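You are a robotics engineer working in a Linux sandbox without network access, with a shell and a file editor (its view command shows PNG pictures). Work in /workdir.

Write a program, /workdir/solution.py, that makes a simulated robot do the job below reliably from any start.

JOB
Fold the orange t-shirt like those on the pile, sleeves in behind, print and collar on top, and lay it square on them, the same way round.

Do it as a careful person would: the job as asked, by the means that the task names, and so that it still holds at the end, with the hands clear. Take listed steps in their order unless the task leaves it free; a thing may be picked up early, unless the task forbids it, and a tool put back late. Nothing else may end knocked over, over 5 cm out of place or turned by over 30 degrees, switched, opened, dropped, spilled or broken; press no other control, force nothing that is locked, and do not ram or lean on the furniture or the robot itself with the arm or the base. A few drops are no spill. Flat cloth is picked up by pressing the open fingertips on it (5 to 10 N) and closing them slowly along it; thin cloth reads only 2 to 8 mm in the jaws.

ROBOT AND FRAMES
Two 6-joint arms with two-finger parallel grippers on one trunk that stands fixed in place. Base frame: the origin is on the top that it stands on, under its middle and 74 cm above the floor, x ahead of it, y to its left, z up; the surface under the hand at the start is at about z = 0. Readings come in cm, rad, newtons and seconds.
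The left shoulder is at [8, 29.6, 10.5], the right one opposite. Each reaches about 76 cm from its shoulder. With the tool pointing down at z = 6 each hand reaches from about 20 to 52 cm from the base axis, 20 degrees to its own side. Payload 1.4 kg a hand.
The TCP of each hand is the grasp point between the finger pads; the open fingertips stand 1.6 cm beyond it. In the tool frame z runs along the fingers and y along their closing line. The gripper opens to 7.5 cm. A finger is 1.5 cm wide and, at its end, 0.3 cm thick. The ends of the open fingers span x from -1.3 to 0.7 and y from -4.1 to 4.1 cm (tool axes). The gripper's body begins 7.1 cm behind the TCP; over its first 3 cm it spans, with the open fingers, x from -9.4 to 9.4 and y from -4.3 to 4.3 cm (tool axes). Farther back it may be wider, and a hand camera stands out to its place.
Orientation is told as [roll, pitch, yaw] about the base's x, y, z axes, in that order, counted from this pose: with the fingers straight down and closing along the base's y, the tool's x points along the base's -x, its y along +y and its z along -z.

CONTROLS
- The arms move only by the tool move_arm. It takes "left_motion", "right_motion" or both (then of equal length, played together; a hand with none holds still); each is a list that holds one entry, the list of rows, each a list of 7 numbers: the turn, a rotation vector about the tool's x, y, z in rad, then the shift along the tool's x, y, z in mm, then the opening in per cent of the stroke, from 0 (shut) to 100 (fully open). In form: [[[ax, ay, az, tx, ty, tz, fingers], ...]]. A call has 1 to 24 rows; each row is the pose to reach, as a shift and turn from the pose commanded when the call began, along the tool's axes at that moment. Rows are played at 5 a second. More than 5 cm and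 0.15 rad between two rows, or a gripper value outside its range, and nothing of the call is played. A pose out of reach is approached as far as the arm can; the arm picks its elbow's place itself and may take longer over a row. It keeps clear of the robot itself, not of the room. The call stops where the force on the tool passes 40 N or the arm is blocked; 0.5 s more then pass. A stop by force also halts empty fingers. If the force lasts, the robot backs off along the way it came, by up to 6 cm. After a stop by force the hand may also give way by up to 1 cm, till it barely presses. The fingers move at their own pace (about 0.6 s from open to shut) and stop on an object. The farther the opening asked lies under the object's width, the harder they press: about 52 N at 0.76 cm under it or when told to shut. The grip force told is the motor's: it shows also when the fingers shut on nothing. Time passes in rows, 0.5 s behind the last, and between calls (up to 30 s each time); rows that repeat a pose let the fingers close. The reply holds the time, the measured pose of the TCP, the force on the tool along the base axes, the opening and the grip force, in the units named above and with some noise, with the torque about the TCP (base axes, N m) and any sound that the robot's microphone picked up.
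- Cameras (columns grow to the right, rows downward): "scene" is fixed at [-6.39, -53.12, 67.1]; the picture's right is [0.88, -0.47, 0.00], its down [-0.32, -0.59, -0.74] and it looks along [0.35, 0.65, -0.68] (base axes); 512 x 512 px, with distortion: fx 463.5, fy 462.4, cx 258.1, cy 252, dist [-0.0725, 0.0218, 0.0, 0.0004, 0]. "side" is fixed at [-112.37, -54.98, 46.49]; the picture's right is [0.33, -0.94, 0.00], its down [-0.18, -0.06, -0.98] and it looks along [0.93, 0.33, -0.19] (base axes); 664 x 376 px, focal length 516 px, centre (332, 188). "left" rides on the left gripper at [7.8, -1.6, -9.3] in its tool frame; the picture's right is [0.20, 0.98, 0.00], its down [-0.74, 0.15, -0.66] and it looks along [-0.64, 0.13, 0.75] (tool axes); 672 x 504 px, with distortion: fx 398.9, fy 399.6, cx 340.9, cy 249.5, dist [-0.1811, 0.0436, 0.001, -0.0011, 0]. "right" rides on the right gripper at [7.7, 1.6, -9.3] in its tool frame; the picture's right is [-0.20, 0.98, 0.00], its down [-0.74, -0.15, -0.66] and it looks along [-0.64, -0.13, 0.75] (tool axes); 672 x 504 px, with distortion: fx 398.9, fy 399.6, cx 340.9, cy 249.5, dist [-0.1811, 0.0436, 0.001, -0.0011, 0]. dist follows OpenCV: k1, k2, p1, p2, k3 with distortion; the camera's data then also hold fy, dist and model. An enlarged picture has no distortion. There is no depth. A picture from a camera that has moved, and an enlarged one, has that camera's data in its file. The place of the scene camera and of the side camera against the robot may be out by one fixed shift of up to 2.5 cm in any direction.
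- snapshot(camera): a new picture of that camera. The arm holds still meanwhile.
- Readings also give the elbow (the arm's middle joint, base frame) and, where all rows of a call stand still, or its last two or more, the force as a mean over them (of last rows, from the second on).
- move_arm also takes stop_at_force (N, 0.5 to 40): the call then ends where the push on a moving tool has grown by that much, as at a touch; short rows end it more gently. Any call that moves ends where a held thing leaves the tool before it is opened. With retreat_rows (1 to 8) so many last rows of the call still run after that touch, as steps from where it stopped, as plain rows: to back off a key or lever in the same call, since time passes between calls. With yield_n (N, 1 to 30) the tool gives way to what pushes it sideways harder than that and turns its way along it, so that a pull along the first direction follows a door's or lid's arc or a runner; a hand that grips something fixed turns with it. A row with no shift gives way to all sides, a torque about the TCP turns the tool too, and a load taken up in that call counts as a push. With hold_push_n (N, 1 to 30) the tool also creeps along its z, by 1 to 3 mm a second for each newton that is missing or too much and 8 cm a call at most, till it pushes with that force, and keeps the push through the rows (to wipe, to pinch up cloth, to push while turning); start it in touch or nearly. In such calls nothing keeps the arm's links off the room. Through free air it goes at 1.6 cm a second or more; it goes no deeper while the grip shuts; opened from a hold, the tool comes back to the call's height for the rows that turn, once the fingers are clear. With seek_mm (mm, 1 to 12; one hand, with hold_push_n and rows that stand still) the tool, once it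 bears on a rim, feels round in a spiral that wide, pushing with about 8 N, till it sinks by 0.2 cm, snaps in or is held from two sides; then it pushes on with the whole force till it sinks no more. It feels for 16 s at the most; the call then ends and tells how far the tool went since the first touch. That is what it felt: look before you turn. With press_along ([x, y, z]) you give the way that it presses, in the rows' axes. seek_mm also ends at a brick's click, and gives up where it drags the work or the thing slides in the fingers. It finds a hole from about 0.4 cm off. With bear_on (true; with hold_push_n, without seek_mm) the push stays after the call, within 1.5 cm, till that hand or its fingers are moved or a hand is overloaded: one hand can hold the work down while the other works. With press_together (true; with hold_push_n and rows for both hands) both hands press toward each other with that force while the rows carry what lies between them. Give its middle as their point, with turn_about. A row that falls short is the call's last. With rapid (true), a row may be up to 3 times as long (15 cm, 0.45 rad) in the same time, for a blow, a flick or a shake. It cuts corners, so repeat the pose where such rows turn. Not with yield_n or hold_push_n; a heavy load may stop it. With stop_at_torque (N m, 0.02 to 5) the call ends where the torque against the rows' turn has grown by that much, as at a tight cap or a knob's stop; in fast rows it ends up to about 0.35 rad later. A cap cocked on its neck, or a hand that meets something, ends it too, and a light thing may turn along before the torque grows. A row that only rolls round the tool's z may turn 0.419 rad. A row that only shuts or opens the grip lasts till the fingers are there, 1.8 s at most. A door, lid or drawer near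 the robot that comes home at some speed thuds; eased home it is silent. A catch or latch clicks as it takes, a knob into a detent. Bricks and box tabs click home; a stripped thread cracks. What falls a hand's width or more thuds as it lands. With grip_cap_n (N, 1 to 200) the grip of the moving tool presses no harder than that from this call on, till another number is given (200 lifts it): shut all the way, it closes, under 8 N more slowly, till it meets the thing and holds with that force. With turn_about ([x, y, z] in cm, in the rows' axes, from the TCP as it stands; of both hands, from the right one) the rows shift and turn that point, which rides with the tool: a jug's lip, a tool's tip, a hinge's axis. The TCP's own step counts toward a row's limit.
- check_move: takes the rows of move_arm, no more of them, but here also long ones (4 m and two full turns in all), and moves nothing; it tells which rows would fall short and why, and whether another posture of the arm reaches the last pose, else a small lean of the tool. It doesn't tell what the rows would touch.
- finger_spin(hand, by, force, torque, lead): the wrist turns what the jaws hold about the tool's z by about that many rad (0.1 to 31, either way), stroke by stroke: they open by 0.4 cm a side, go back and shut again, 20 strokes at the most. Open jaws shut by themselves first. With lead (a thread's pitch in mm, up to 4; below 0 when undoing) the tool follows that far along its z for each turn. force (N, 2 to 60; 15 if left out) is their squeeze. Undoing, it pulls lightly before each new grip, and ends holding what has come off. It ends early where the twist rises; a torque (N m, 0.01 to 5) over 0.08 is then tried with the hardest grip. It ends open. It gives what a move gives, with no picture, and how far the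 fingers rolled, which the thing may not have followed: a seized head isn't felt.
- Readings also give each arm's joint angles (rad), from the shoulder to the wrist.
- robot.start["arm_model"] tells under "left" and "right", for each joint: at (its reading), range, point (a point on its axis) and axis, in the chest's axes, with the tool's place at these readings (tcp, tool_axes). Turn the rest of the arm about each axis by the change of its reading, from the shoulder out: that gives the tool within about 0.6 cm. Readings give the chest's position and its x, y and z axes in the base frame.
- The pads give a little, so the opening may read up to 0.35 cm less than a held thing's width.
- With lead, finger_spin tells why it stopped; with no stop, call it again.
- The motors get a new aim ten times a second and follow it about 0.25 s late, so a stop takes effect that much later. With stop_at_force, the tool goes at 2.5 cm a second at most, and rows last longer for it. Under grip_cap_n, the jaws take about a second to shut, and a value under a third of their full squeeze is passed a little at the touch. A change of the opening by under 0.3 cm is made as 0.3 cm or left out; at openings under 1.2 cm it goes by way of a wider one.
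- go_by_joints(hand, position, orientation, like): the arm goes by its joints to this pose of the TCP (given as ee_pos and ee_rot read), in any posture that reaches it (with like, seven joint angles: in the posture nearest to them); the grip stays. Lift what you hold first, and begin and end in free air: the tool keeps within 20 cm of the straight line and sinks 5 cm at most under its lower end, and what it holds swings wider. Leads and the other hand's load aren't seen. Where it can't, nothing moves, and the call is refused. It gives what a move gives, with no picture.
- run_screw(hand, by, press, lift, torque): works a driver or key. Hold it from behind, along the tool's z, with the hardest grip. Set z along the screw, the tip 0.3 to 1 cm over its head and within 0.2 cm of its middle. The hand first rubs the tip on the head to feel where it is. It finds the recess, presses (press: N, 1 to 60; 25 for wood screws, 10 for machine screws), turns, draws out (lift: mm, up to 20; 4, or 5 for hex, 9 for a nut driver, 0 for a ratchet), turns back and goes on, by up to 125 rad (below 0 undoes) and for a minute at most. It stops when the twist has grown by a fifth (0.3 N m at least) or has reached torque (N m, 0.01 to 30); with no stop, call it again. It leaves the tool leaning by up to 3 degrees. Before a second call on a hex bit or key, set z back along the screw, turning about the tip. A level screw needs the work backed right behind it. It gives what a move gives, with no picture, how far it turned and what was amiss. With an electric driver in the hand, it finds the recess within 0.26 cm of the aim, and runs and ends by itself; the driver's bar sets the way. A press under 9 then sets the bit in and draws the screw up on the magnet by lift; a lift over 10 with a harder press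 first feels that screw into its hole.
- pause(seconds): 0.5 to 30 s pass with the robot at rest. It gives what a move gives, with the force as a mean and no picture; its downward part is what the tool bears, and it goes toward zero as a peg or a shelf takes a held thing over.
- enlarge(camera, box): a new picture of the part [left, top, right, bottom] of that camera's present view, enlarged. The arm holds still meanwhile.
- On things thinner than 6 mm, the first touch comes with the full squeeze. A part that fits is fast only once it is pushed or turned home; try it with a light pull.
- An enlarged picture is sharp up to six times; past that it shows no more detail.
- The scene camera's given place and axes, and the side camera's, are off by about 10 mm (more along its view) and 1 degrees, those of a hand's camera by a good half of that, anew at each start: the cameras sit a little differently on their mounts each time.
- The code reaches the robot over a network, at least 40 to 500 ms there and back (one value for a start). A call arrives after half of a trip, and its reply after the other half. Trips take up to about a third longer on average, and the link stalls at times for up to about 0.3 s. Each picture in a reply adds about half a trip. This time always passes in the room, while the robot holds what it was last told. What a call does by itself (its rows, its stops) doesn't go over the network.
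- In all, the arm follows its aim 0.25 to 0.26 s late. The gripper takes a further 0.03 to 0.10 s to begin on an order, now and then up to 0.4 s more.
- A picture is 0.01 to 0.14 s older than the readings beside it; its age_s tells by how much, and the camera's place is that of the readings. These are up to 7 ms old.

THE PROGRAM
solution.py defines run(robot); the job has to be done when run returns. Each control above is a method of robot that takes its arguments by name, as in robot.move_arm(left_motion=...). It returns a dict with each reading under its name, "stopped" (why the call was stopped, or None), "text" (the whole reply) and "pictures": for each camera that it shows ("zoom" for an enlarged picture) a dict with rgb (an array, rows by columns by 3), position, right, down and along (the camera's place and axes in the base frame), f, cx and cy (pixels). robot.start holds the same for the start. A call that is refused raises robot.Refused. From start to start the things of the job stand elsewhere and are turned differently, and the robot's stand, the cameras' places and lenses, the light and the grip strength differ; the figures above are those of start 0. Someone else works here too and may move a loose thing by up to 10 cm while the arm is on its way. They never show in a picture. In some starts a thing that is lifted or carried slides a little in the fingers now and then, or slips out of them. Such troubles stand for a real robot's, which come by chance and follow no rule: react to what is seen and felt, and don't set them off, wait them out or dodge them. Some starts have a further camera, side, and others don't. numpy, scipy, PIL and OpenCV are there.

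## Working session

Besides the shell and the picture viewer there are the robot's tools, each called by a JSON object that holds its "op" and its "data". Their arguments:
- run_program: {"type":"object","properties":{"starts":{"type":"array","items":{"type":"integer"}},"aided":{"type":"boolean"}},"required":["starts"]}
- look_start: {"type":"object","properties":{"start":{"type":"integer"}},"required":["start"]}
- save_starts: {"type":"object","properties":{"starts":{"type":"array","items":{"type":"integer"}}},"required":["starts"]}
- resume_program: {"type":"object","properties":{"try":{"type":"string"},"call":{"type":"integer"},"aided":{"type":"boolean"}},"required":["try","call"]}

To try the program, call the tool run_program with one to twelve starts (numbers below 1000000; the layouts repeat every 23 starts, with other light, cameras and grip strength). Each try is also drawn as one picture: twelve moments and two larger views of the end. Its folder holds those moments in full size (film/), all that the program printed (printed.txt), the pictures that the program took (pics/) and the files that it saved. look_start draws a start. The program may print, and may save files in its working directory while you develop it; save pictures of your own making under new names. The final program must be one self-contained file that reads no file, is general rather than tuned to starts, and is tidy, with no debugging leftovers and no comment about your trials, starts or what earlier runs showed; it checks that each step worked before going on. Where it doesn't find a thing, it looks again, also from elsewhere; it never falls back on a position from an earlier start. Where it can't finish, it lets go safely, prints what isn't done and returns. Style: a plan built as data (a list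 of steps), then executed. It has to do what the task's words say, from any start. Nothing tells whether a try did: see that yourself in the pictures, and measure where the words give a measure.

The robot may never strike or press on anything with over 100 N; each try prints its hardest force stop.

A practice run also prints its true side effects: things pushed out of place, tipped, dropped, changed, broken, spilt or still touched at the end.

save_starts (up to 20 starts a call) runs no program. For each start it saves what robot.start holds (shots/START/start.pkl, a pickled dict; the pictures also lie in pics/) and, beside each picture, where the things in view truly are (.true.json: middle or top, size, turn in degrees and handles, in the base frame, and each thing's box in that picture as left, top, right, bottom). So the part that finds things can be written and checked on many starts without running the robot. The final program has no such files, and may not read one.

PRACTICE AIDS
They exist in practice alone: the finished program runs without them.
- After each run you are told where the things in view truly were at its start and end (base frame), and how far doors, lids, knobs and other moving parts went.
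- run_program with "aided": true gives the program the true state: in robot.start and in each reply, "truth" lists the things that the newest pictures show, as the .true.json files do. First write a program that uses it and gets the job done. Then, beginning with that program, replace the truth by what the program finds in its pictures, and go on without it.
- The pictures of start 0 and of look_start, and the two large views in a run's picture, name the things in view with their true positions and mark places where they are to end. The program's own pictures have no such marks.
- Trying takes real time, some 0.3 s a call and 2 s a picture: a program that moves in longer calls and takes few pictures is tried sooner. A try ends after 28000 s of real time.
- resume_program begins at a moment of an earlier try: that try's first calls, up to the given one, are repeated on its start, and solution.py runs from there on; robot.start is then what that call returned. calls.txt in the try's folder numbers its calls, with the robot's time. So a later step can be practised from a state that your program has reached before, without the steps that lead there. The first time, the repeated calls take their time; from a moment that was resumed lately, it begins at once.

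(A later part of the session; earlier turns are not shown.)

```bash
cd /workdir; cat src/p3_pictures.py src/p4_survey.py src/p6_shape.py
```

```text
# ---------------------------------------------------------------- pictures

def gripper_outline(hand):
    """Where the open gripper stands in its camera's picture, in units of the focal length."""
    outline = np.array([[-0.30, -0.23], [-0.19, -0.21], [-0.31, 0.46], [0.13, 0.40], [0.19, -0.11],
                        [0.33, -0.13], [0.72, 0.36], [0.86, 0.70], [0.86, 1.3], [-0.90, 1.3],
                        [-0.95, 0.33], [-0.50, -0.03]])
    return outline * [SIDE[hand], 1.0]


def inside(polygon, points):
    """Which of the points lie in a polygon."""
    result = np.zeros(points.shape[:-1], bool)
    x, y = points[..., 0], points[..., 1]
    for (x0, y0), (x1, y1) in zip(polygon, np.roll(polygon, 1, 0)):
        if y0 != y1:
            result ^= ((y0 > y) != (y1 > y)) & (x < x0 + (y - y0) * (x1 - x0) / (y1 - y0))
    return result


def disc(radius):
    return cv2.getStructuringElement(cv2.MORPH_ELLIPSE, (2 * int(radius) + 1,) * 2)


def grown(mask, radius):
    return cv2.dilate(mask.astype(np.uint8), disc(radius)) > 0


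def shrunk(mask, radius):
    return cv2.erode(mask.astype(np.uint8), disc(radius)) > 0


def blobs(mask, smallest):
    """The connected parts of a mask that have so many cells, the largest first."""
    labels, _ = ndimage.label(mask)
    sizes = np.bincount(labels.ravel())[1:]
    return [labels == index + 1 for index in np.argsort(-sizes) if sizes[index] >= smallest]


class Grid:
    """A square of cells on the table: rows along x, columns along y."""

    def __init__(self, centre, radius, cell):
        self.cell, self.corner = cell, np.asarray(centre, float)[:2] - radius
        steps = np.arange(0, 2 * radius, cell)
        self.points = self.corner + np.stack(np.meshgrid(steps, steps, indexing="ij"), -1)

    def read(self, field, points):
        places = np.moveaxis((np.asarray(points)[..., :2] - self.corner) / self.cell, -1, 0)
        return ndimage.map_coordinates(field, places.reshape(2, -1), order=1,
                                       mode="nearest").reshape(places.shape[1:])


class View:
    """A picture, where it was taken from, and what in it is cloth and what is robot."""

    def __init__(self, picture, camera, joints):
        self.rgb, self.camera, self.joints = picture["rgb"], camera, joints
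        self.place = np.array(picture["position"], float)
        self.frame = np.stack([picture["right"], picture["down"], picture["along"]], 1)
        self.focal = np.array([picture["f"], picture.get("fy", picture["f"])])
        self.middle = np.array([picture["cx"], picture["cy"]])
        self.lens = np.array(picture.get("dist", np.zeros(5)), float)

    def straighten(self, pixels):
        """Pixels as directions in the camera's axes, at a depth of one."""
        bent = flat = (pixels - self.middle) / self.focal
        for _ in range(12):
            flat = flat + bent - self.bend(flat)
        return at_height(flat, 1.0)

    def bend(self, flat):
        square = np.minimum((flat ** 2).sum(-1, keepdims=True), 3.0)
        k1, k2, p1, p2 = self.lens[:4]
        return flat * (1 + k1 * square + k2 * square ** 2 + 2 * (flat @ [p2, p1])[..., None]) + square * [p2, p1]

    def pixels(self, points):
        seen = (points - self.place) @ self.frame
        return self.bend(seen[..., :2] / np.maximum(seen[..., 2:], 1e-2)) * self.focal + self.middle

    def rays(self, pixels):
        return unit(self.straighten(pixels)) @ self.frame.T

    def sort_pixels(self, balls, radii):
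        """Tell cloth, table and wall apart, leaving out the robot, which is given as balls."""
        rows, columns = self.rgb.shape[:2]
        flat = self.straighten(np.stack(np.meshgrid(np.arange(1.5, columns, 4), np.arange(1.5, rows, 4)), -1))
        rays, toward = unit(flat) @ self.frame.T, balls - self.place

        def full(mask):
            return cv2.resize(mask.astype(np.uint8), (columns, rows), interpolation=cv2.INTER_NEAREST) > 0

        robot = full((rays @ toward.T > np.sqrt(np.maximum((toward ** 2).sum(1) - radii ** 2, 1.0))).any(-1))
        red, green, blue = np.moveaxis(cv2.GaussianBlur(self.rgb.astype(np.float32), (0, 0), 1.0) + 2, -1, 0)
        orange = (red > 1.55 * green) & (red > 1.9 * blue) & (red > blue + 22)
        light = np.percentile(green[~orange][::7], 85) if (~orange).any() else 255.0
        if self.camera in HANDS:
            fingers = inside(gripper_outline(self.camera), flat[..., :2])
            fingers = full(shrunk(fingers, 7)) | grown(full(grown(fingers, 8)) & (red < np.where(orange, 0.25, 0.55) * light), 4)
            robot, orange = robot | fingers, orange & ~fingers
        self.cloth = grown(shrunk(orange, 1), 1)
        self.clear = ~robot | self.cloth
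        self.green, self.warmth = green, np.log(np.sqrt(red * green) / blue)

    def from_above(self, image, grid, height=0.0):
        """An image of this picture's size as it falls on a level plane."""
        pixels = np.clip(self.pixels(at_height(grid.points, height)), -9, 9999).astype(np.float32)
        return cv2.remap(image.astype(np.float32), pixels, None, cv2.INTER_LINEAR)

    def steepness(self, grid):
        """How far this view can be trusted for each cell: the more, the steeper and nearer it is."""
        distance = np.linalg.norm(at_height(grid.points, 0.0) - self.place, axis=-1)
        return (self.place[2] / distance) ** 4 * 50 / distance


# ---------------------------------------------------------------- what the pictures tell of the room

def best_line(points, votes, angles):
    """The line, as (normal, offset), that has the largest sum of votes beyond it, and that sum."""
    best = (None, 0.0)
    for normal in heading(angles):
        along = points @ normal
        beyond = np.bincount((2 * np.maximum(along, 0)).astype(int), votes, 40)[::-1].cumsum()[::-1]
        index = 8 + beyond[8:].argmax()
        if beyond[index] > best[1]:
            best = (normal, index / 2), beyond[index]
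    return best


def find_table(views):
    """The wall, which is of a warmer colour than the table, and the table's other edges."""
    grid = Grid((15, 0), 90, 1.0)
    table, wall, seen = np.zeros((3,) + grid.points.shape[:2])
    home = np.linalg.norm(grid.points - [18, -8], axis=-1) < 42
    for camera in {view.camera for view in views}:
        weight, green, warmth = np.swapaxes([
            [(view.from_above(view.clear & ~grown(ndimage.binary_fill_holes(view.cloth), 12), grid) > 0.9)
             * view.steepness(grid) ** 0.4, view.from_above(view.green, grid), view.from_above(view.warmth, grid)]
            for view in views if view.camera == camera], 0, 1)
        sample = home & (weight > 0)
        if sample.sum() > 20:
            bright = green > 0.55 * np.percentile(green[sample], 70)
            warm = np.clip((warmth - np.percentile(warmth[sample & bright], 30) - 0.05) / 0.06, 0, 1)
            table += (weight * bright * (1 - warm)).sum(0)
            wall += (weight * bright * warm).sum(0)
            seen += weight.sum(0)
    known = (seen > 0) & (np.linalg.norm(grid.points - [15, 0], axis=-1) < 90)
    points, table, wall, seen = grid.points[known], table[known], wall[known], seen[known]
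    line, support = best_line(points, wall - table, np.radians(np.arange(-120, 121)))
    if support < 30:
        return [], []
    edges = [best_line(points, (seen - 2 * table) * (points @ line[0] < line[1]),
                       bearing(line[0]) + np.radians(turn + np.arange(-2, 3))) for turn in (90, 180, 270)]
    return [line], [edge for edge, support in edges if support > 15]


def skew(v):
    return np.cross(v[..., None, :], -np.eye(3))


def feature_tracks(views):
    """Spots of the scene that three or more views show: their directions by spot and view."""
    sift, equalize = cv2.SIFT_create(900, contrastThreshold=0.02), cv2.createCLAHE(2.0, (4, 4))
    spots = []
    for view in views:
        grey = equalize.apply(cv2.GaussianBlur(np.ascontiguousarray(view.rgb[..., 0]), (0, 0), 0.8))
        keys, codes = sift.detectAndCompute(grey, (grown(view.cloth, 12) & shrunk(view.clear, 6)).astype(np.uint8))
        pixels = np.array([key.pt for key in keys]).reshape(-1, 2)
        codes = np.zeros((0, 128)) if codes is None else np.sqrt(codes / codes.sum(1, keepdims=True))
        rays = view.rays(pixels)
        spots.append((view.straighten(pixels)[:, :2], codes,
                      view.place + rays * (3.0 - view.place[2]) / np.minimum(rays[:, 2:], -0.01)))
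    pairs = []
    for (i, (flat, codes, ground)), (j, (flat_j, codes_j, ground_j)) in itertools.combinations(enumerate(spots), 2):
        if min(len(flat), len(flat_j)) < 10:
            continue
        unlike = np.sqrt(np.abs(2 - 2 * codes @ codes_j.T))
        unlike[np.linalg.norm(ground[:, None] - ground_j, axis=-1) > 10] = 1.0
        mate, nearest = unlike.argmin(1), np.partition(unlike, 1, axis=1)
        own = np.flatnonzero((nearest[:, 0] < np.minimum(0.85 * nearest[:, 1], 0.45))
                             & (unlike.argmin(0)[mate] == np.arange(len(mate))))
        if len(own) >= 10:
            agree = cv2.findHomography(flat[own], flat_j[mate[own]], cv2.RANSAC, 0.025)[1].ravel() > 0
            if agree.sum() >= 9:
                pairs.append([((i, a), (j, mate[a])) for a in own[agree]])
    tracks = {}
    for first, second in itertools.chain(*sorted(pairs, key=len, reverse=True)):
        track, other = (tracks.setdefault(key, dict([key])) for key in (first, second))
        if not track.keys() & other.keys():
            track.update(other)
            tracks.update(dict.fromkeys(other.items(), track))
    tracks = [track for track in {id(track): track for track in tracks.values()}.values() if len(track) > 2]
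    directions, seen = np.zeros((len(tracks), len(views), 2)), np.zeros((len(tracks), len(views)), bool)
    points = np.zeros((len(tracks), 3))
    for row, track in enumerate(tracks):
        for i, a in track.items():
            directions[row, i], seen[row, i] = spots[i][0][a], True
            points[row] += spots[i][2][a] / len(track)
    return directions, seen, points


ERROR_SPREAD = np.array([0.02, 0.008, 0.008, 0.045, 0.035, 0.035, 0.55, 0.35, 0.55, 0.007, 0.007, 0.007])
VIEW_SPREAD = np.array([0.1, 0.1, 0.1, 0.003, 0.003, 0.003])


def find_errors(views):
    """Bundle adjustment: for each hand, by how much its joints and its camera's mount are misread.

    Also tells how ill the views fit that: about one if all is well."""
    directions, seen, points = feature_tracks(views)
    if len(points) < 20:
        return dict.fromkeys(HANDS, np.zeros(12)), np.inf
    effect = np.zeros((len(views), 6, 2, 12))
    for index, view in enumerate(views):
        joints, columns = view.joints[view.camera], effect[index, :, HANDS.index(view.camera)]
        position, axes = pose_of(view.camera, joints)
        positions, turned = pose_of(view.camera, joints + 1e-4 * np.eye(6))
        turns = Rotation.from_matrix(turned @ axes.T).as_rotvec()
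        columns[:, :6] = np.c_[positions - position + np.cross(turns, view.place - position), turns].T / 1e-4
        columns[:3, 6:9] = columns[3:, 9:] = axes
    effect, variance = effect.reshape(-1, 24), np.tile(ERROR_SPREAD, 2) ** 2
    prior = np.linalg.inv(effect * variance @ effect.T + np.diag(np.tile(VIEW_SPREAD, len(views)) ** 2))
    shifts = np.zeros((len(views), 6))
    for noise in np.geomspace(0.08, 0.003, 22):
        frames = Rotation.from_rotvec(shifts[:, 3:]).as_matrix() @ [view.frame for view in views]
        toward = points[:, None] - [view.place for view in views] - shifts[:, :3]
        local = np.einsum("tvi,vij->tvj", toward, frames)
        flat = local[..., :2] / local[..., 2:]
        miss = flat - directions
        weight = seen / np.sqrt(noise ** 2 + (miss ** 2).sum(-1))
        by_point = np.swapaxes(frames[..., :2] - frames[..., 2:] * flat[:, :, None], -1, -2)
        by_point *= (weight / local[..., 2])[..., None, None]
        by_view = np.concatenate([-by_point, by_point @ skew(toward)], -1)
        miss *= weight[..., None]
        inverse = np.linalg.inv(np.einsum("tvki,tvkj->tij", by_point, by_point) + 0.01 * np.eye(3))
        link = np.einsum("tvki,tvkj->tvij", by_view, by_point).reshape(len(points), -1, 3)
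        pull = np.einsum("tvki,tvk->ti", by_point, miss)
        matrix = (linalg.block_diag(*np.einsum("tvki,tvkj->vij", by_view, by_view))
                  - np.tensordot(link @ inverse, link, ([0, 2], [0, 2])))
        slope = np.einsum("tvki,tvk->vi", by_view, miss).ravel() - np.einsum("tij,tj->i", link @ inverse, pull)
        step = -np.linalg.solve(matrix + prior, slope + prior @ shifts.ravel())
        shifts += step.reshape(-1, 6)
        points -= np.clip(np.einsum("tij,tj->ti", inverse, pull + step @ link), -3, 3)
    errors = variance * (effect.T @ prior @ shifts.ravel())
    fitted = (seen & (np.linalg.norm(flat - directions, axis=-1) < 0.006)).sum(0) >= 12
    if min(sum(fit for fit, view in zip(fitted, views) if view.camera == hand) for hand in HANDS) < 4:
        return dict(zip(HANDS, errors.reshape(2, 12))), np.inf
    return dict(zip(HANDS, errors.reshape(2, 12))), shifts.ravel() @ prior @ shifts.ravel() / (4 * fitted.sum())


# ---------------------------------------------------------------- the shirt's shape
# Points of the shirt are given as (out from its middle line, up from its hem).

HEM_CORNER, ARMPIT, CUFF_END, SLEEVE_END, NECK = np.array(
    [[16.5, 0.0], [16.5, 28.3], [20.6, 27.2], [26.6, 36.0], [5.5, 47.0]])
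HALF_PATTERN = np.array([[0.0, 0.0], HEM_CORNER, ARMPIT, CUFF_END, SLEEVE_END, [15.5, 42.6], NECK, [0.0, 46.2]])


def along_edges(corners):
    """Points a cm apart along an open polygon, and its outward normals there."""
    points, normals = [], []
    for start, end in zip(corners, corners[1:]):
        count = round(np.linalg.norm(end - start))
        points += [start + (end - start) * (step + 0.5) / count for step in range(count)]
        normals += [unit(end - start)[::-1] * [1, -1]] * count
    return np.array(points), np.array(normals)


PATTERN, PATTERN_NORMALS = (np.concatenate([half, half[::-1] * [-1, 1]]) for half in along_edges(HALF_PATTERN))


class Placement:
    """Where the shirt's own axes lie on the table; `sense` tells on which side "out" is."""

    def __init__(self, origin, collar, sense):
        self.origin, self.collar, self.sense = np.asarray(origin, float), collar, sense
        self.axes = np.stack([heading(collar - sense * np.pi / 2), heading(collar)], -2)

    def on_table(self, points):
        points = np.asarray(points, float)
        return (self.origin[..., None, :] if points.ndim > 1 else self.origin) + points @ self.axes

    def on_shirt(self, points):
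        return (points[..., :2] - self.origin) @ self.axes.T


def agreement(shirt, placement, chosen, tolerance):
    """How well the chosen points of the pattern lie on the shirt's rim: 0 to 1 for each."""
    grid = shirt.grid
    cells = np.clip(np.rint((placement.on_table(PATTERN[chosen]) - grid.corner) / grid.cell), 0, len(shirt.depth) - 1)
    cells = tuple(np.moveaxis(cells.astype(int), -1, 0))
    facing = (shirt.outward[cells] * (PATTERN_NORMALS[chosen] @ placement.axes)).sum(-1)
    return np.exp(-0.5 * (shirt.depth[cells] / tolerance) ** 2) * np.maximum(facing, 0) ** 3


def fit_pattern(shirt, weights, tolerance=1.3):
    """The placements in which the weighted part of the pattern fits the rim, as (score, placement)."""
    chosen = weights > 0
    pivot, random = np.average(PATTERN, 0, weights), np.random.default_rng(0)

    def placed(poses):
        turned = Placement(np.zeros(2), poses[..., 2], poses[..., 3]).on_table(pivot)
        return Placement(poses[..., :2] - turned, poses[..., 2], poses[..., 3])

    def score(poses, tolerance):
        return agreement(shirt, placed(poses), chosen, tolerance) @ weights[chosen] / weights.sum()

    rim = shirt.rim[::int(1.3 / shirt.grid.cell)]
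    poses = np.concatenate([np.c_[rim + Placement((0, 0), collar, sense).on_table(pivot - anchor),
                                  np.tile([collar, sense], (len(rim), 1))]
                            for anchor in (HEM_CORNER, ARMPIT) for sense in (1, -1)
                            for collar in np.radians(np.arange(-180, 180, 6))])
    poses, fits = poses[np.argsort(-score(poses, 2.0))[:400]], []
    while len(poses) and len(fits) < 6:
        best = poses[0]
        poses = poses[(np.linalg.norm(poses[:, :2] - best[:2], axis=1) + 20 * np.abs(wrap(poses[:, 2] - best[2])) > 8)
                      | (poses[:, 3] != best[3])]
        for spread in np.geomspace(1.2, 0.08, 9):
            tries = best + spread * random.normal(size=(100, 4)) * [1, 1, 0.06, 0] * (np.arange(100) > 0)[:, None]
            best = tries[score(tries, tolerance).argmax()]
        fits.append((score(best, tolerance), placed(best)))
    return sorted(fits, key=lambda fit: -fit[0])


SIDE_WEIGHTS = (PATTERN[:, 0] > 8.0) * np.where(PATTERN[:, 0] > 16.6, 1.5, 1.0)
```

```bash
cd /workdir; cat src/p5_eyes.py; cat rooms.py
```

```text
def cloth_map(views, grid, height):
    """How surely each cell is cloth (0 to 1), and which cells any of the views shows."""
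    cloth, seen = np.zeros((2,) + grid.points.shape[:2])
    for view in views:
        weight = view.steepness(grid) * (view.from_above(shrunk(view.clear, 2), grid, height) > 0.99)
        cloth += weight * view.from_above(view.cloth, grid, height)
        seen += weight
    return cloth / np.maximum(seen, 1e-9), seen > 0.03


class Pile:
    """The folded shirts: their middle, the bearing of their collars, their size and height."""

    def __init__(self, centre, collar, size, top):
        self.centre, self.collar, self.size, self.top = centre, collar, size, top
        self.axes = heading(np.array([collar - np.pi / 2, collar]))

    def distance(self, points):
        beyond = np.abs((points - self.centre) @ self.axes.T) - self.size / 2
        return np.linalg.norm(np.maximum(beyond, 0), axis=-1) + np.minimum(beyond.max(-1), 0)


def find_pile(views, grid, top=4.0):
    """The rectangle of cloth that bears the round print, with the lettering at its folded end."""
    cloth, seen = cloth_map(views, grid, top - 1.0)
    solid = ndimage.binary_fill_holes(shrunk(grown(cloth > 0.5, 1.5 / grid.cell), 1.5 / grid.cell))
    for core in blobs(shrunk(solid, 6 / grid.cell), 20 / grid.cell ** 2):
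        mask = solid & grown(core, 8 / grid.cell)
        points = grid.points[mask]
        axes = heading(np.radians(np.arange(0, 180, 0.5)))
        low, high = np.percentile(points @ axes.T, [2, 98], axis=0)
        first = ((high - low)[:180] * (high - low)[180:]).argmin()
        sides = [first, first + 180]
        centre, size = (low + high)[sides] / 2 @ axes[sides], (high - low)[sides] / 0.96
        prints = blobs(shrunk(mask, 0.8 / grid.cell) & seen & (cloth < 0.5), 0.5 / grid.cell ** 2)
        if (mask.sum() * grid.cell ** 2 < 0.88 * size.prod() or len(prints) < 2
                or prints[0].sum() * grid.cell ** 2 < 25 or seen[grown(mask, 1 / grid.cell) & ~mask].mean() < 0.85):
            continue
        turns = bearing(axes[first]) + np.arange(4) * np.pi / 2
        quarter = (heading(turns) @ (grid.points[np.any(prints[1:], 0)].mean(0) - centre)).argmin()
        return Pile(centre, wrap(turns[quarter]), size if quarter % 2 else size[::-1],
                    print_height(views, grid.points[prints[0]].mean(0), top))
    return None


def print_height(views, middle, guess):
    """The height at which the views agree best on the print around a point."""
    grid, heights, scores = Grid(middle, 6, 0.3), guess + np.arange(-3, 6, 0.2), []
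    views = [view for view in views if view.from_above(view.clear, grid, guess).mean() > 0.97]
    if len(views) < 2 or np.ptp([unit(view.place - at_height(middle, guess)) for view in views], axis=0).max() < 0.25:
        return guess
    for height in heights:
        scores.append(np.var([view.from_above(view.cloth, grid, height) for view in views], axis=0).mean())
    return heights[np.argmin(scores)]


class Outline:
    """The loose shirt as seen from above."""

    def __init__(self, views, grid, pile):
        self.views, self.grid = views, grid
        cloth, seen = cloth_map(views, grid, 0.4)
        if pile:
            cloth *= pile.distance(grid.points) > 1.5
        nearest = ndimage.distance_transform_edt(~seen, return_indices=True)
        cloth = (cloth[tuple(nearest[1])] > 0.5) & (nearest[0] * grid.cell < 6)
        parts = blobs(ndimage.binary_fill_holes(grown(shrunk(cloth, 1), 1)), 150 / grid.cell ** 2)
        if not parts:
            raise Failure("the shirt is not to be seen")
        self.mask = parts[0]
        self.print = self.mask & seen & ~cloth
        self.area, self.centre = self.mask.sum() * grid.cell ** 2, grid.points[self.mask].mean(0)
        self.depth = grid.cell * (ndimage.distance_transform_edt(self.mask)
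                                  - ndimage.distance_transform_edt(~self.mask))
        self.outward = -unit(np.stack(np.gradient(ndimage.gaussian_filter(self.depth, 0.6 / grid.cell)), -1) + 1e-9)
        rim = max(cv2.findContours(self.mask.astype(np.uint8), cv2.RETR_EXTERNAL, cv2.CHAIN_APPROX_NONE)[0], key=len)
        self.rim = grid.points[rim[:, 0, 1], rim[:, 0, 0]]
        self.unseen = self.rim[~shrunk(seen, 2)[rim[:, 0, 1], rim[:, 0, 0]]]

    def inward(self, point, radius=5.0):
        """The way from a point of the rim into the cloth."""
        points = self.grid.points[self.mask]
        distance = np.linalg.norm(points - point, axis=1)
        return unit(points[distance < distance.min() + radius].mean(0) - point)


def ring(centre, radius):
    around = heading(np.arange(12) * np.pi / 6)
    return centre + radius * np.concatenate([around, 0.5 * around[::2]])


class Eyes:
    """Points the hands' cameras and takes pictures."""

    def __init__(self, robot, arms):
        self.robot, self.arms = robot, arms
        self.mount, self.stations = {}, {}
        self.mount_error = dict.fromkeys(HANDS, np.zeros(6))
        for hand in HANDS:
            view = View(robot.start["pictures"][hand], hand, None)
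            position, axes = arms.read_pose(hand)
            self.mount[hand] = axes.T @ (view.place - position), axes.T @ view.frame
            joints = arms.random.uniform([-2.45, -0.7, 0.6, 0.0, -1.2, -1.95], [2.45, 1.0, 2.4, 1.44, 1.2, 1.95], (90000, 6))
            place, frame = self.camera_at(hand, joints)
            good = (SIDE[hand] * joints[:, 0] > -1.45) & (frame[:, 2, 2] < -0.6) & (pose_of(hand, joints)[0][:, 2] > 15)
            self.stations[hand] = joints[good], place[good], frame[good]

    def camera_at(self, hand, joints):
        position, axes = pose_of(hand, joints)
        error = self.mount_error[hand]
        return (position + axes @ (self.mount[hand][0] + error[:3]),
                axes @ Rotation.from_rotvec(error[3:]).as_matrix() @ self.mount[hand][1])

    def take(self, cameras):
        """Views from cameras, once the arms have come to rest."""
        self.arms.reading = self.robot.pause(seconds=0.6)
        return [self.view_from(camera) for camera in cameras]

    def view_from(self, camera):
        joints = {hand: self.arms.measured_joints(hand) for hand in HANDS}
        view = View(self.robot.snapshot(camera=camera)["pictures"][camera], camera, joints)
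        if camera in HANDS:
            axes = view.frame @ self.mount[camera][1].T
            joints[camera] = (joints_for(camera, view.place - axes @ self.mount[camera][0], axes)[0]
                              + self.arms.misread[camera])
            view.place, view.frame = self.camera_at(camera, joints[camera])
        own = {hand: len(HAND_BALLS) if hand == camera else 0 for hand in HANDS}
        view.sort_pixels(np.concatenate([balls_of(hand, joints[hand])[own[hand]:] for hand in HANDS] + [TRUNK_BALLS[:, :3]]),
                         np.concatenate([RADII[own[hand]:] + 1.0 for hand in HANDS] + [TRUNK_BALLS[:, 3]]))
        return view

    def correct(self, errors, views):
        """Allow for the errors that were found, from now on and in views taken before."""
        for hand, error in errors.items():
            self.arms.misread[hand] = self.arms.misread[hand] + error[:6]
            self.arms.joints[hand] = self.arms.joints[hand] + error[:6]
            self.mount_error[hand] = self.mount_error[hand] + error[6:]
            for view in views:
                view.joints[hand] = view.joints[hand] + error[:6]
                if view.camera == hand:
                    view.place, view.frame = self.camera_at(hand, view.joints[hand])

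    def viewpoints(self, hand, points, distance, weights=None, other=None):
        """Joint angles from which a camera sees points steeply and past the robot, the best first.

        With them come their costs and the points that are hidden from each."""
        joints, place, frame = self.stations[hand]
        points = at_height(points, 0.0)
        weights = np.ones(len(points)) if weights is None else weights
        toward = np.average(points, 0, weights) - place
        ray = unit(toward)
        cost = (4.0 * (1 + ray[:, 2]) + 2.0 * (np.linalg.norm(toward, axis=1) / distance - 1) ** 2
                + 0.05 * np.linalg.norm((joints - self.arms.joints[hand]) * TRAVEL_WEIGHTS, axis=1)
                + 9.0 * ((ray * frame[:, :, 2]).sum(1) < 0.85))
        best = np.argsort(cost)[:1200]
        joints, place, frame, cost = joints[best], place[best], frame[best], cost[best]
        seen = (points - place[:, None]) @ frame
        seen = seen[..., :2] / np.maximum(seen[..., 2:], 1e-3)
        balls = balls_of(hand, joints)
        hidden = (inside(gripper_outline(hand), seen) | (np.abs(seen) > [0.88, 0.62]).any(-1)
                  | shaded(place, points, balls[:, -8:], RADII[-8:])
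                  | shaded(place, points, TRUNK_BALLS[:, :3], TRUNK_BALLS[:, 3] - 1.5))
        if other is not None:
            others = balls_of(OTHER[hand], other)
            hidden |= shaded(place, points, others, RADII)
            cost += (np.maximum(5.0 - gap(balls, RADII, others, RADII), 0)
                     + 3.0 * shaded(self.camera_at(OTHER[hand], other)[0], points, balls, RADII).mean(1))
        cost += 3.0 * np.average(hidden, 1, weights) + self.arms.room.crowding(balls, 10.0, 2.5)
        order = np.argsort(cost)
        return joints[order], cost[order], hidden[order]

    def visit(self, hand, joints, points):
        """Take a picture from joint angles, with the other arm out of the way."""
        self.arms.make_way(OTHER[hand], np.concatenate([balls_of(hand, joints), at_height(points, 15.0)]),
                           np.concatenate([RADII + 3.0, np.zeros(len(points))]))
        self.arms.travel({hand: joints}, {hand: STROKE})
        return self.take([hand])[0]

    def look_at(self, hand, points, distance=42.0):
        return self.visit(hand, self.viewpoints(hand, points, distance)[0][0], points)

    def look_around(self, hand, points, count, distance=38.0):
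        """Pictures of the same points from postures that differ as much as they can."""
        joints, cost, _ = self.viewpoints(hand, points, distance)
        chosen = [joints[0]]
        while len(chosen) < count:
            apart = np.linalg.norm((joints[:, None] - chosen) * [1, 1.5, 1.5, 1, 1.5, 0.8], axis=-1).min(1)
            chosen.append(joints[(cost - np.minimum(apart, 2.0)).argmin()])
        views = []
        while chosen:
            chosen.sort(key=lambda posture: -np.linalg.norm(posture - self.arms.joints[hand]))
            views.append(self.visit(hand, chosen.pop(), points))
        return views

    def overlook(self, points):
        """Pictures from both hands that show points between them."""
        plans = []
        for hand in HANDS:
            joints, cost, hidden = self.viewpoints(hand, points, 50.0)
            apart = np.linalg.norm(balls_of(hand, joints)[..., :2] - ARM_BASE[OTHER[hand]], axis=-1).min(1)
            first = (cost - 0.03 * apart).argmin()
            second, more, _ = self.viewpoints(OTHER[hand], points, 50.0, 0.15 + hidden[first], joints[first])
            plans.append((cost[first] + more[0], {hand: joints[first], OTHER[hand]: second[0]}))
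        self.arms.travel(min(plans, key=lambda plan: plan[0])[1], dict.fromkeys(HANDS, STROKE))
        return self.take(HANDS)

    def outline(self, expected):
        """Look at the shirt, expected around some points, till all its rim has been seen."""
        views = []
        for _ in range(3):
            views += self.overlook(expected)
            shirt = Outline(views, Grid((28, 0), 58, 0.25), self.arms.room.pile)
            if len(shirt.unseen) < 12:
                break
            expected = shirt.unseen[::len(shirt.unseen) // 10]
            expected = np.concatenate([expected + step for step in 3.0 * heading(np.arange(3) * 2.1)])
        return shirt


def shaded(place, points, balls, radii):
    """Which points lie behind balls, seen from a place; either may come as many at once."""
    rays, toward = unit(points - place[..., None, :]), balls - place[..., None, :]
    reach = np.sqrt(np.maximum((toward ** 2).sum(-1) - (radii + 1.5) ** 2, 1.0))
    return (rays @ np.swapaxes(toward, -1, -2) > reach[..., None, :]).any(-1)


def survey(arms, eyes):
    """Find the wall, the table's edges, the errors of the readings, the pile and the shirt."""
    room, grid = arms.room, Grid((15, -5), 75, 0.5)

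    def measure_room(margin):
        walls, room.edges = find_table(views)
        room.walls = [(normal, offset - margin) for normal, offset in walls]

    def cloth_patches():
        cloth = cloth_map(views, grid, 3.0)[0] > 0.5
        return [grid.points[part] for part in blobs(cloth & (room.clearance(grid.points) > 0), 40 / grid.cell ** 2)]

    def nearest_hand(point):
        return min(HANDS, key=lambda hand: np.linalg.norm(point - ARM_BASE[hand]))

    views = eyes.take(("scene",) + HANDS)
    for roll in (-0.6, 0.6):
        arms.play({hand: [np.array([arms.joints[hand][0], -0.35, 1.6, 1.4, 0.0, roll])] for hand in HANDS})
        views += eyes.take(HANDS)
    measure_room(4.0)
    views += eyes.overlook(ring(np.array([20.0, 0.0]), 26.0))
    measure_room(4.0)
    patches = cloth_patches()
    if not patches:
        raise Failure("there is no shirt on the table")
    middle = min((patch.mean(0) for patch in patches), key=lambda point: np.linalg.norm(point - [15, 0]))
    for distance in (38.0, 44.0, 33.0):
        sample = [view for hand in HANDS for view in eyes.look_around(hand, ring(middle, 12.0), 7, distance)]
        errors, misfit = find_errors(sample)
        if misfit < 4.0:
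            break
    else:
        raise Failure("the cameras' pictures do not agree")
    views = views[1:] + sample
    eyes.correct(errors, views)
    spots = [middle + [20, 0]] + [base + 30 * way for base in ARM_BASE.values() for way in heading(np.arange(8) * np.pi / 4)]
    while not room.pile:
        measure_room(0.0)
        cloth, seen = cloth_map(views, grid, 3.0)
        wanted = (room.clearance(grid.points) > 3) * (~seen + 3.0 * (cloth > 0.5) * (np.linalg.norm(grid.points - middle, axis=-1) > 18))
        spots.sort(key=lambda spot: wanted[np.linalg.norm(grid.points - spot, axis=-1) < 18].sum())
        if not spots:
            raise Failure("there is no pile of folded shirts")
        spot = spots.pop()
        near = np.linalg.norm(grid.points - spot, axis=-1) < 25
        spot = np.average(grid.points[near], 0, wanted[near] + 1e-6)
        views += eyes.look_around(nearest_hand(spot), ring(spot, 18.0), 2, 46.0)
        room.pile = find_pile(views, grid)
    measure_room(0.0)
    return middle, views
import numpy as np
from solution import *
PILES={0:(40,-43,-52),3:(42,-31.5,-37),5:(44,-28.5,-63),6:(51,-37,-17),7:(48,-40,-53),8:(41,-44,-51),9:(50,-45,-28),11:(47,-26,-59),14:(41,-37,-64),16:(42,-42,-31),17:(52,-37,-30),18:(41,-40,-18),20:(49,-43,-65),22:(39,-35,-43),
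2:(23,-52,-107),4:(27,-49,-86),10:(29,-28,-109),13:(29,-25,-63),15:(29,-42,-102),19:(26,-37,-84),1:(-22,-21,-135),12:(-18,-21,-115),21:(-25,-21,-155)}
def room_of(k):
    r=Room(); H=lambda a:heading(np.radians(a))
    if k in (2,4,10,13,15,19): r.walls=[(H(0),62)]; r.edges=[(H(90),38),(H(180),7)]
    elif k in (1,12,21): r.walls=[(H(-45),49)]; r.edges=[(H(135),22)]
    else: r.walls=[(H(45),48)]; r.edges=[(H(135),22),(H(-135),22)]
    x,y,a=PILES[k]; r.pile=Pile(np.array([x,y],float),np.radians(a+90),np.array([21.5,23.]),4.1); return r
```

View /workdir/start0/pics/000_scene.png

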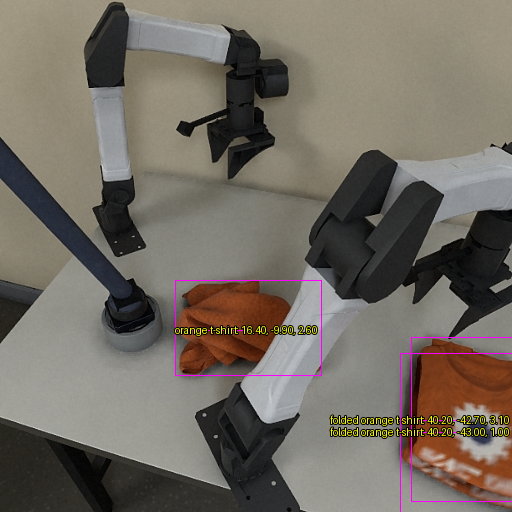

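```bash
cd /workdir; cat src/e5.py; cat dry.py fake.py t12.py
```

```text
class Grip:
    def __init__(self, point, closing, slack=0.3, opening=4.0, height=0.0, shift=0.0, goal=None, turn=0.0):
        self.goal, self.turn = goal, turn
        self.point, self.closing, self.slack, self.opening, self.height, self.shift = np.asarray(point)[:2], unit(np.asarray(closing, float)), slack, opening, height, shift
def edge_grip(edge, inward, bite=2.5, opening=4.0, **k):
    return Grip(edge + (bite - opening / 2) * inward, inward, opening=opening, shift=0.35 * opening, **k)
def tipped(way, angle):
    """Turn that swings down-pointing fingers toward a level direction."""
    return Rotation.from_rotvec(angle * np.array([way[1], -way[0], 0.0])).as_matrix()
def upright(R):
    ax = np.cross(R[:, 2], -UP) + 1e-9; return Rotation.from_rotvec(unit(ax) * np.arccos(np.clip(-R[2, 2], -1, 1))).as_matrix() @ R
def snap(arms, *cams):
    for c in cams: arms.robot.snapshot(camera=c)
def pinch(arms, grips, force=4.0):
    cost, grips = arms.share_out(grips); cost, ways = arms.pinch_plan(grips)
    if not ways: raise Failure("no way to pinch")
    for h in grips:
        if len(grips) == 1: arms.make_way(OTHER[h], balls_of(h, np.array([*ways[h], arms.joints[h]])), RADII, 14)
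    arms.travel({h: w[0] for h, w in ways.items()}, {h: g.opening for h, g in grips.items()})
    arms.play({h: [w[1]] for h, w in ways.items()}); arms.trim(grips)
    arms.play({h: [w[2], w[2] + push_offset(h, w[2], -force * UP)] for h, w in ways.items()}, 8.0)
    snap(arms, *grips); end = {}
    for h, g in grips.items():
        p, R = pose_of(h, ways[h][2]); end[h] = joints_for(h, p + at_height(g.shift * g.closing, 0.0), R)[0]
    arms.play({h: [j + push_offset(h, j, -(force + 2) * UP)] for h, j in end.items()}, openings=dict.fromkeys(grips, 0.0), rows=7)
    arms.play({h: [j, j + (ways[h][1] - ways[h][2]) / 2] for h, j in end.items()})
    snap(arms, *grips)
    if min(arms.width(h) for h in grips) < 0.08: raise Failure("empty")
    return {h: (tip_of(h, j)[0], upright(tip_of(h, j)[1])) for h, j in end.items()}
def release(arms, hands, op=2.5):
    snap(arms, *hands)
    arms.play({}, openings=dict.fromkeys(hands, op), rows=1)
    P = {h: arms.pose(h) for h in hands}
    arms.carry({h: [(p - 4 * R[:, 2], R), (p - 5 * R[:, 2] + 4 * UP, R)] for h, (p, R) in P.items()}, 12)
def fold_over(arms, held, line, out, tilt=0.8, top=9.0, land=1.2):
    paths = {}
    for h, (p, R) in held.items():
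        rad = (p[:2] - line) @ out
        paths[h] = [(at_height(p[:2] - rad * (1 - np.cos(a)) * out, land + min(0.8 * rad, top) * np.sin(a)), tipped(out, tilt * min(a / 2.2, 1)) @ R) for a in np.linspace(0, np.pi, 6)[1:]]
        if len(held) == 1: arms.make_way(OTHER[h], np.array([q + 8 * UP for q, _ in paths[h]]), 10.0)
    arms.carry(paths, 14); release(arms, held)
def rectangle(s, along):
    pts = s.grid.points[s.mask]; a = bearing(along) + np.radians(np.arange(-20, 20, 0.5))
    lo, hi = np.percentile(pts @ heading(np.r_[a - np.pi / 2, a]).T, [2, 98], axis=0).reshape(2, 2, -1)
    i = (hi - lo).prod(0).argmin(); ax = heading(np.array([a[i] - np.pi / 2, a[i]]))
    return (lo + hi)[:, i] / 2 @ ax, ax, (hi - lo)[:, i] / 0.96
def variant():
    for i in range(99):
        try: os.mkdir("/tmp/var/%d" % i); return i
        except FileExistsError: pass
def run(robot):
    r = Spy(robot)
    try: go(r, *restore(r, "009_start2", 131))
    except Exception: r.say(traceback.format_exc()); print("failed")
def go(r, arms, eyes):
    n = [0]; V = variant(); r.say("variant", V, time.ctime())
    def look(c, rad=26):
        r.tag = "look%d" % n[0]; s = eyes.outline(ring(np.array(c), rad)); r.tr(); r.tag = "work"
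        t = r.truth; K = np.array(t["own_corners"] + [t["neck"]])[:, :2]; r.say("   area", s.area)
        draw(s, "top%d.png" % n[0], zip("1234n", K)); n[0] += 1
        return s, K
    def rim(p): return s.rim[np.linalg.norm(s.rim - p, axis=1).argmin()]
    s, K = look((38, 5))
    a, b = rim(K[1]), rim(K[2])
    pl = Placement((27, -22), np.pi / 2, -1); out = pl.axes[0]
    turn = wrap(bearing(pl.on_table(SLEEVE_END) - pl.on_table(HEM_CORNER)) - bearing(b - a)); line = unit(b - a)
    G = [edge_grip(p, unit(s.inward(p) + V * l), 3.0, goal=pl.on_table(q), turn=turn) for p, l, q in ((a, line, HEM_CORNER), (b, -line, SLEEVE_END))]
    held = pinch(arms, G)
    at = {"right": np.array([15.0, 1.5]), "left": np.array([24.5, 35.0])}
    def P(stages, pull=0.0): return {h: [(at_height(pl.on_table([c + d + (q[0] - c) * np.cos(np.radians(f)), q[1] + pull * np.sign(q[1] - 20)]), z + (q[0] - c) * np.sin(np.radians(f))), tipped(out, t) @ spin(2, turn) @ held[h][1]) for c, f, d, z, t in stages] for h, q in at.items()}
    arms.carry(P([(-5, 90, -14, 0, 0), (-27, 90, 6, 5, 0)]), 22)
    arms.carry(P([(-27, 90, 6, 5, 0)], 1.5)); r.tr(); snap(arms, "scene", "side")
    arms.carry(P([(-27, 90, -1, 2, 0), (-22, 86, 0, 0, 0), (-10, 78, 0, 0, -0.2), (2, 58, 0, 0.5, -0.5), (10.8, 55, 0, 0.8, -0.3)], 0.7), 15); r.tr(); snap(arms, "scene")
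    arms.carry(P([(10.8, 95, 0, 0.3, 0), (10.8, 140, 0, 0.3, 0.5), (10.8, 180, 0, 1.5, 0.7)], 0.3), 15)
    release(arms, HANDS)
    s, K = look((35, 0))
    w = 1.0 * (PATTERN[:, 0] > -9); sc, pl = fit_pattern(s, w)[0]; r.say("fit", sc, pl.origin, pl.collar, pl.sense); out, along = pl.axes
    draw(s, "top1.png", zip("1234n", K), [pl.on_table(PATTERN)])
    a, b = (s.rim[((s.rim - p) @ d - 0.3 * np.linalg.norm(s.rim - p, axis=1)).argmax()] for p, d in ((pl.on_table(HEM_CORNER), unit(out - along)), (pl.on_table(SLEEVE_END), unit(out + 0.3 * along))))
    G = [edge_grip(a + 1.2 * along, -out, 2.2), edge_grip(b, s.inward(b), 3.5)]
    for g in ([G] if V == 0 else [G[1:], G[:1]]):
        fold_over(arms, pinch(arms, g), pl.on_table([10.8, 0]), out)
        s, K = look((30, 0))
    c, ax, size = rectangle(s, along); r.say("rect", c, np.degrees(bearing(ax[1])), size)
    e = 1 if V == 0 else -1
    ends = [rim(c + k * size[1] / 2 * ax[1]) for k in (e, -e)]
    held = pinch(arms, [edge_grip(ends[0], -e * ax[1], 2.5)])
    fold_over(arms, held, np.mean(ends, 0) + e * 0.7 * ax[1], e * ax[1], top=12, land=2.0)
    s, K = look(c - e * 11 * ax[1], 16)
    c, ax, size = rectangle(s, along); r.say("rect", c, np.degrees(bearing(ax[1])), size)
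    pile = arms.room.pile; cd = heading(pile.collar - 0.35); inward = -e * ax[1]
    turn = wrap(bearing(e * cd) - bearing(inward)); cd = -cd; goal = pile.centre + 8.5 * cd
    g = edge_grip(rim(c - size[1] / 2 * inward), inward, 4.5, 6.5, goal=goal, turn=turn, slack=0.3); g.shift = 1.0
    arms.share_out = lambda G: (0, {"right": G[0]})
    (p, R), = pinch(arms, [g]).values()
    arms.travel({"left": np.array([1.0, -0.7, 1.9, 1.3, 0, 0.])})
    arms.carry({"right": [(p + at_height(6 * inward, 13), R), (p + at_height(16 * inward, 21), R), (p + at_height(17 * inward, 31), R)]}, 14); r.tr(); snap(arms, "scene", "right")
    R = spin(2, turn) @ R
    arms.carry({"right": [(np.array([38, -28, 32.]), spin(2, -turn / 2) @ R), (at_height(goal - 17 * cd, 31), R)]}, 18); r.tr(); snap(arms, "scene", "right")
    arms.carry({"right": [(at_height(goal - d * cd, z + pile.top), tipped(-cd, t) @ R) for d, z, t in ((18, 20, 0), (13, 15, 0.2), (3, 6, 0.6), (0, 1.5, 0.7))]}, 10)
    release(arms, ["right"], 4.0)
    s.views = eyes.look_around("right", ring(pile.centre, 15.0), 2, 40.0); r.tr(); snap(arms, "scene")
    draw(s, "top9.png", grid=Grid(pile.centre, 20, 0.1), height=5.5)
import fake,solution as S,numpy as np,os,time,lg,sys,copy,pickle
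rb=fake.Fake(2)
L=lg.load('/workdir/runs/'+sys.argv[1]); pics=rb.start['pictures']; rb.start=dict(L[int(sys.argv[2])][2]); rb.start['pictures']=pics
o=pickle.load(open('/workdir/cache/009_start2_look3.pkl','rb')); rb.start['truth']=[o['truth']]; rb.st=copy.copy(rb.start)
res=S.restore
def restore(*a):
    arms,eyes=res(*a); rb.c=dict(arms.command); return arms,eyes
S.restore=restore
n=[int(sys.argv[3])]
def cm(views,grid,h):
    q=S.Placement((24.6,-24.7),1.488,1).on_shirt(grid.points); m=S.inside(S.PATTERN,q)&(q[...,0]>-10.5); st=m&(q[...,0]<10.5)
    q=S.Placement((30,-23),1.488,1).on_shirt(grid.points); s2=S.inside(S.PATTERN,q)&(abs(q[...,0])<10.5)
    M=[m,st,s2,s2&(q[...,1]>23)]; n[0]+=1
    return 1.0*M[min(n[0]-1,3)],np.ones(m.shape,bool)
S.cloth_map=cm
t=time.time();S.run(rb);print(time.time()-t)
# kinematic stand-in robot for dry runs
import pickle,numpy as np,copy,json
from scipy.spatial.transform import Rotation as Rot
import solution as S
class Fake:
    class Refused(Exception): pass
    def __init__(s,start):
        s.start=pickle.load(open(f'/workdir/shots/{start}/start.pkl','rb'))
        s.start['truth']=json.load(open(f'/workdir/shots/{start}/pics/000_scene.true.json'))['things']
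        s.st=copy.copy(s.start); s.c={h:(np.array(s.st[h+'_ee_pos']),Rot.from_euler('xyz',s.st[h+'_ee_rot']).as_matrix()@S.TOOL_DOWN) for h in S.HANDS}
    def move_arm(s,**k):
        m=3 if k.get('rapid') else 1
        for h in S.HANDS:
            if h+'_motion' in k:
                p,R=q0=s.c[h]
                for i,r in enumerate(k[h+'_motion'][0]):
                    q=(p+R@np.array(r[3:6])/10,R@Rot.from_rotvec(r[:3]).as_matrix())
                    if S.joints_for(h,*q)[1]<-0.02: print('!!!! unreachable',h,i,q[0],S.joints_for(h,*q))
                    if np.linalg.norm(q[0]-q0[0])>5*m or S.angle_between(q[1],q0[1])>0.15*m: print('!!!! too long',np.linalg.norm(q[0]-q0[0]),S.angle_between(q[1],q0[1]))
                    q0=q
                s.c[h]=q;n=i+1; s.st[h+'_width']=max(0.3,round(r[6]*.075,2))
                s.st[h+'_ee_pos']=list(q[0].round(2));s.st[h+'_ee_rot']=list(Rot.from_matrix(q[1]@S.TOOL_DOWN).as_euler('xyz'))
        s.st['t']+=n*.2+.5
        return copy.copy(s.st)
    def snapshot(s,camera): return {**s.st,'pictures':{camera:s.st['pictures'][camera]}}
    def pause(s,seconds): return s.st
    def check_move(s,**k): return {'text':'ok'}
    def go_by_joints(s,**k): return s.st
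from rooms import *
import re
np.set_printoptions(precision=1,suppress=True,linewidth=200)
def explain(room,G,verbose=False):
    print({h:[len(g.postures(h,room,k)[1]) for k in (0,1)] for h,g in G.items()})
    for c,P in sorted(pinch_choices(room,G),key=lambda x:x[0]):
        r=Route(room,{h:g.path for h,g in G.items()},{h:w[3] for h,w in P.items()},{h:upright(pose_of(h,w[3])[1]) for h,w in P.items()})
        J=np.stack([r.ways[h] for h in G],1); po,tu,le=r.measure(J)
        print('%s c%.1f+%.1f le%.1f@%s po%.1f@%s dq%.1f'%('OK' if r.possible else '--',c,r.cost,le.min(),[int(v) for v in np.unravel_index(le.argmin(),le.shape)],abs(po).max(),[int(v) for v in np.unravel_index(abs(po).argmax(),po.shape)],abs(np.diff(J,axis=0)).max()))
        if verbose: print(np.c_[J.reshape(len(J),-1),le.min(1),abs(po).max(1),np.linalg.norm(tu,axis=1)]); verbose=False
if __name__=='__main__':
    src=open('src/e12.py').read(); import textwrap
    c=np.array([34.9,15.03]); ax=heading(np.radians([-183,-93.])); size=np.array([20.4,19.9]); rim=lambda p:p
    exec(textwrap.dedent(src[src.index('    b0 ='):src.index('    move =')])); explain(room_of(2),G)
```

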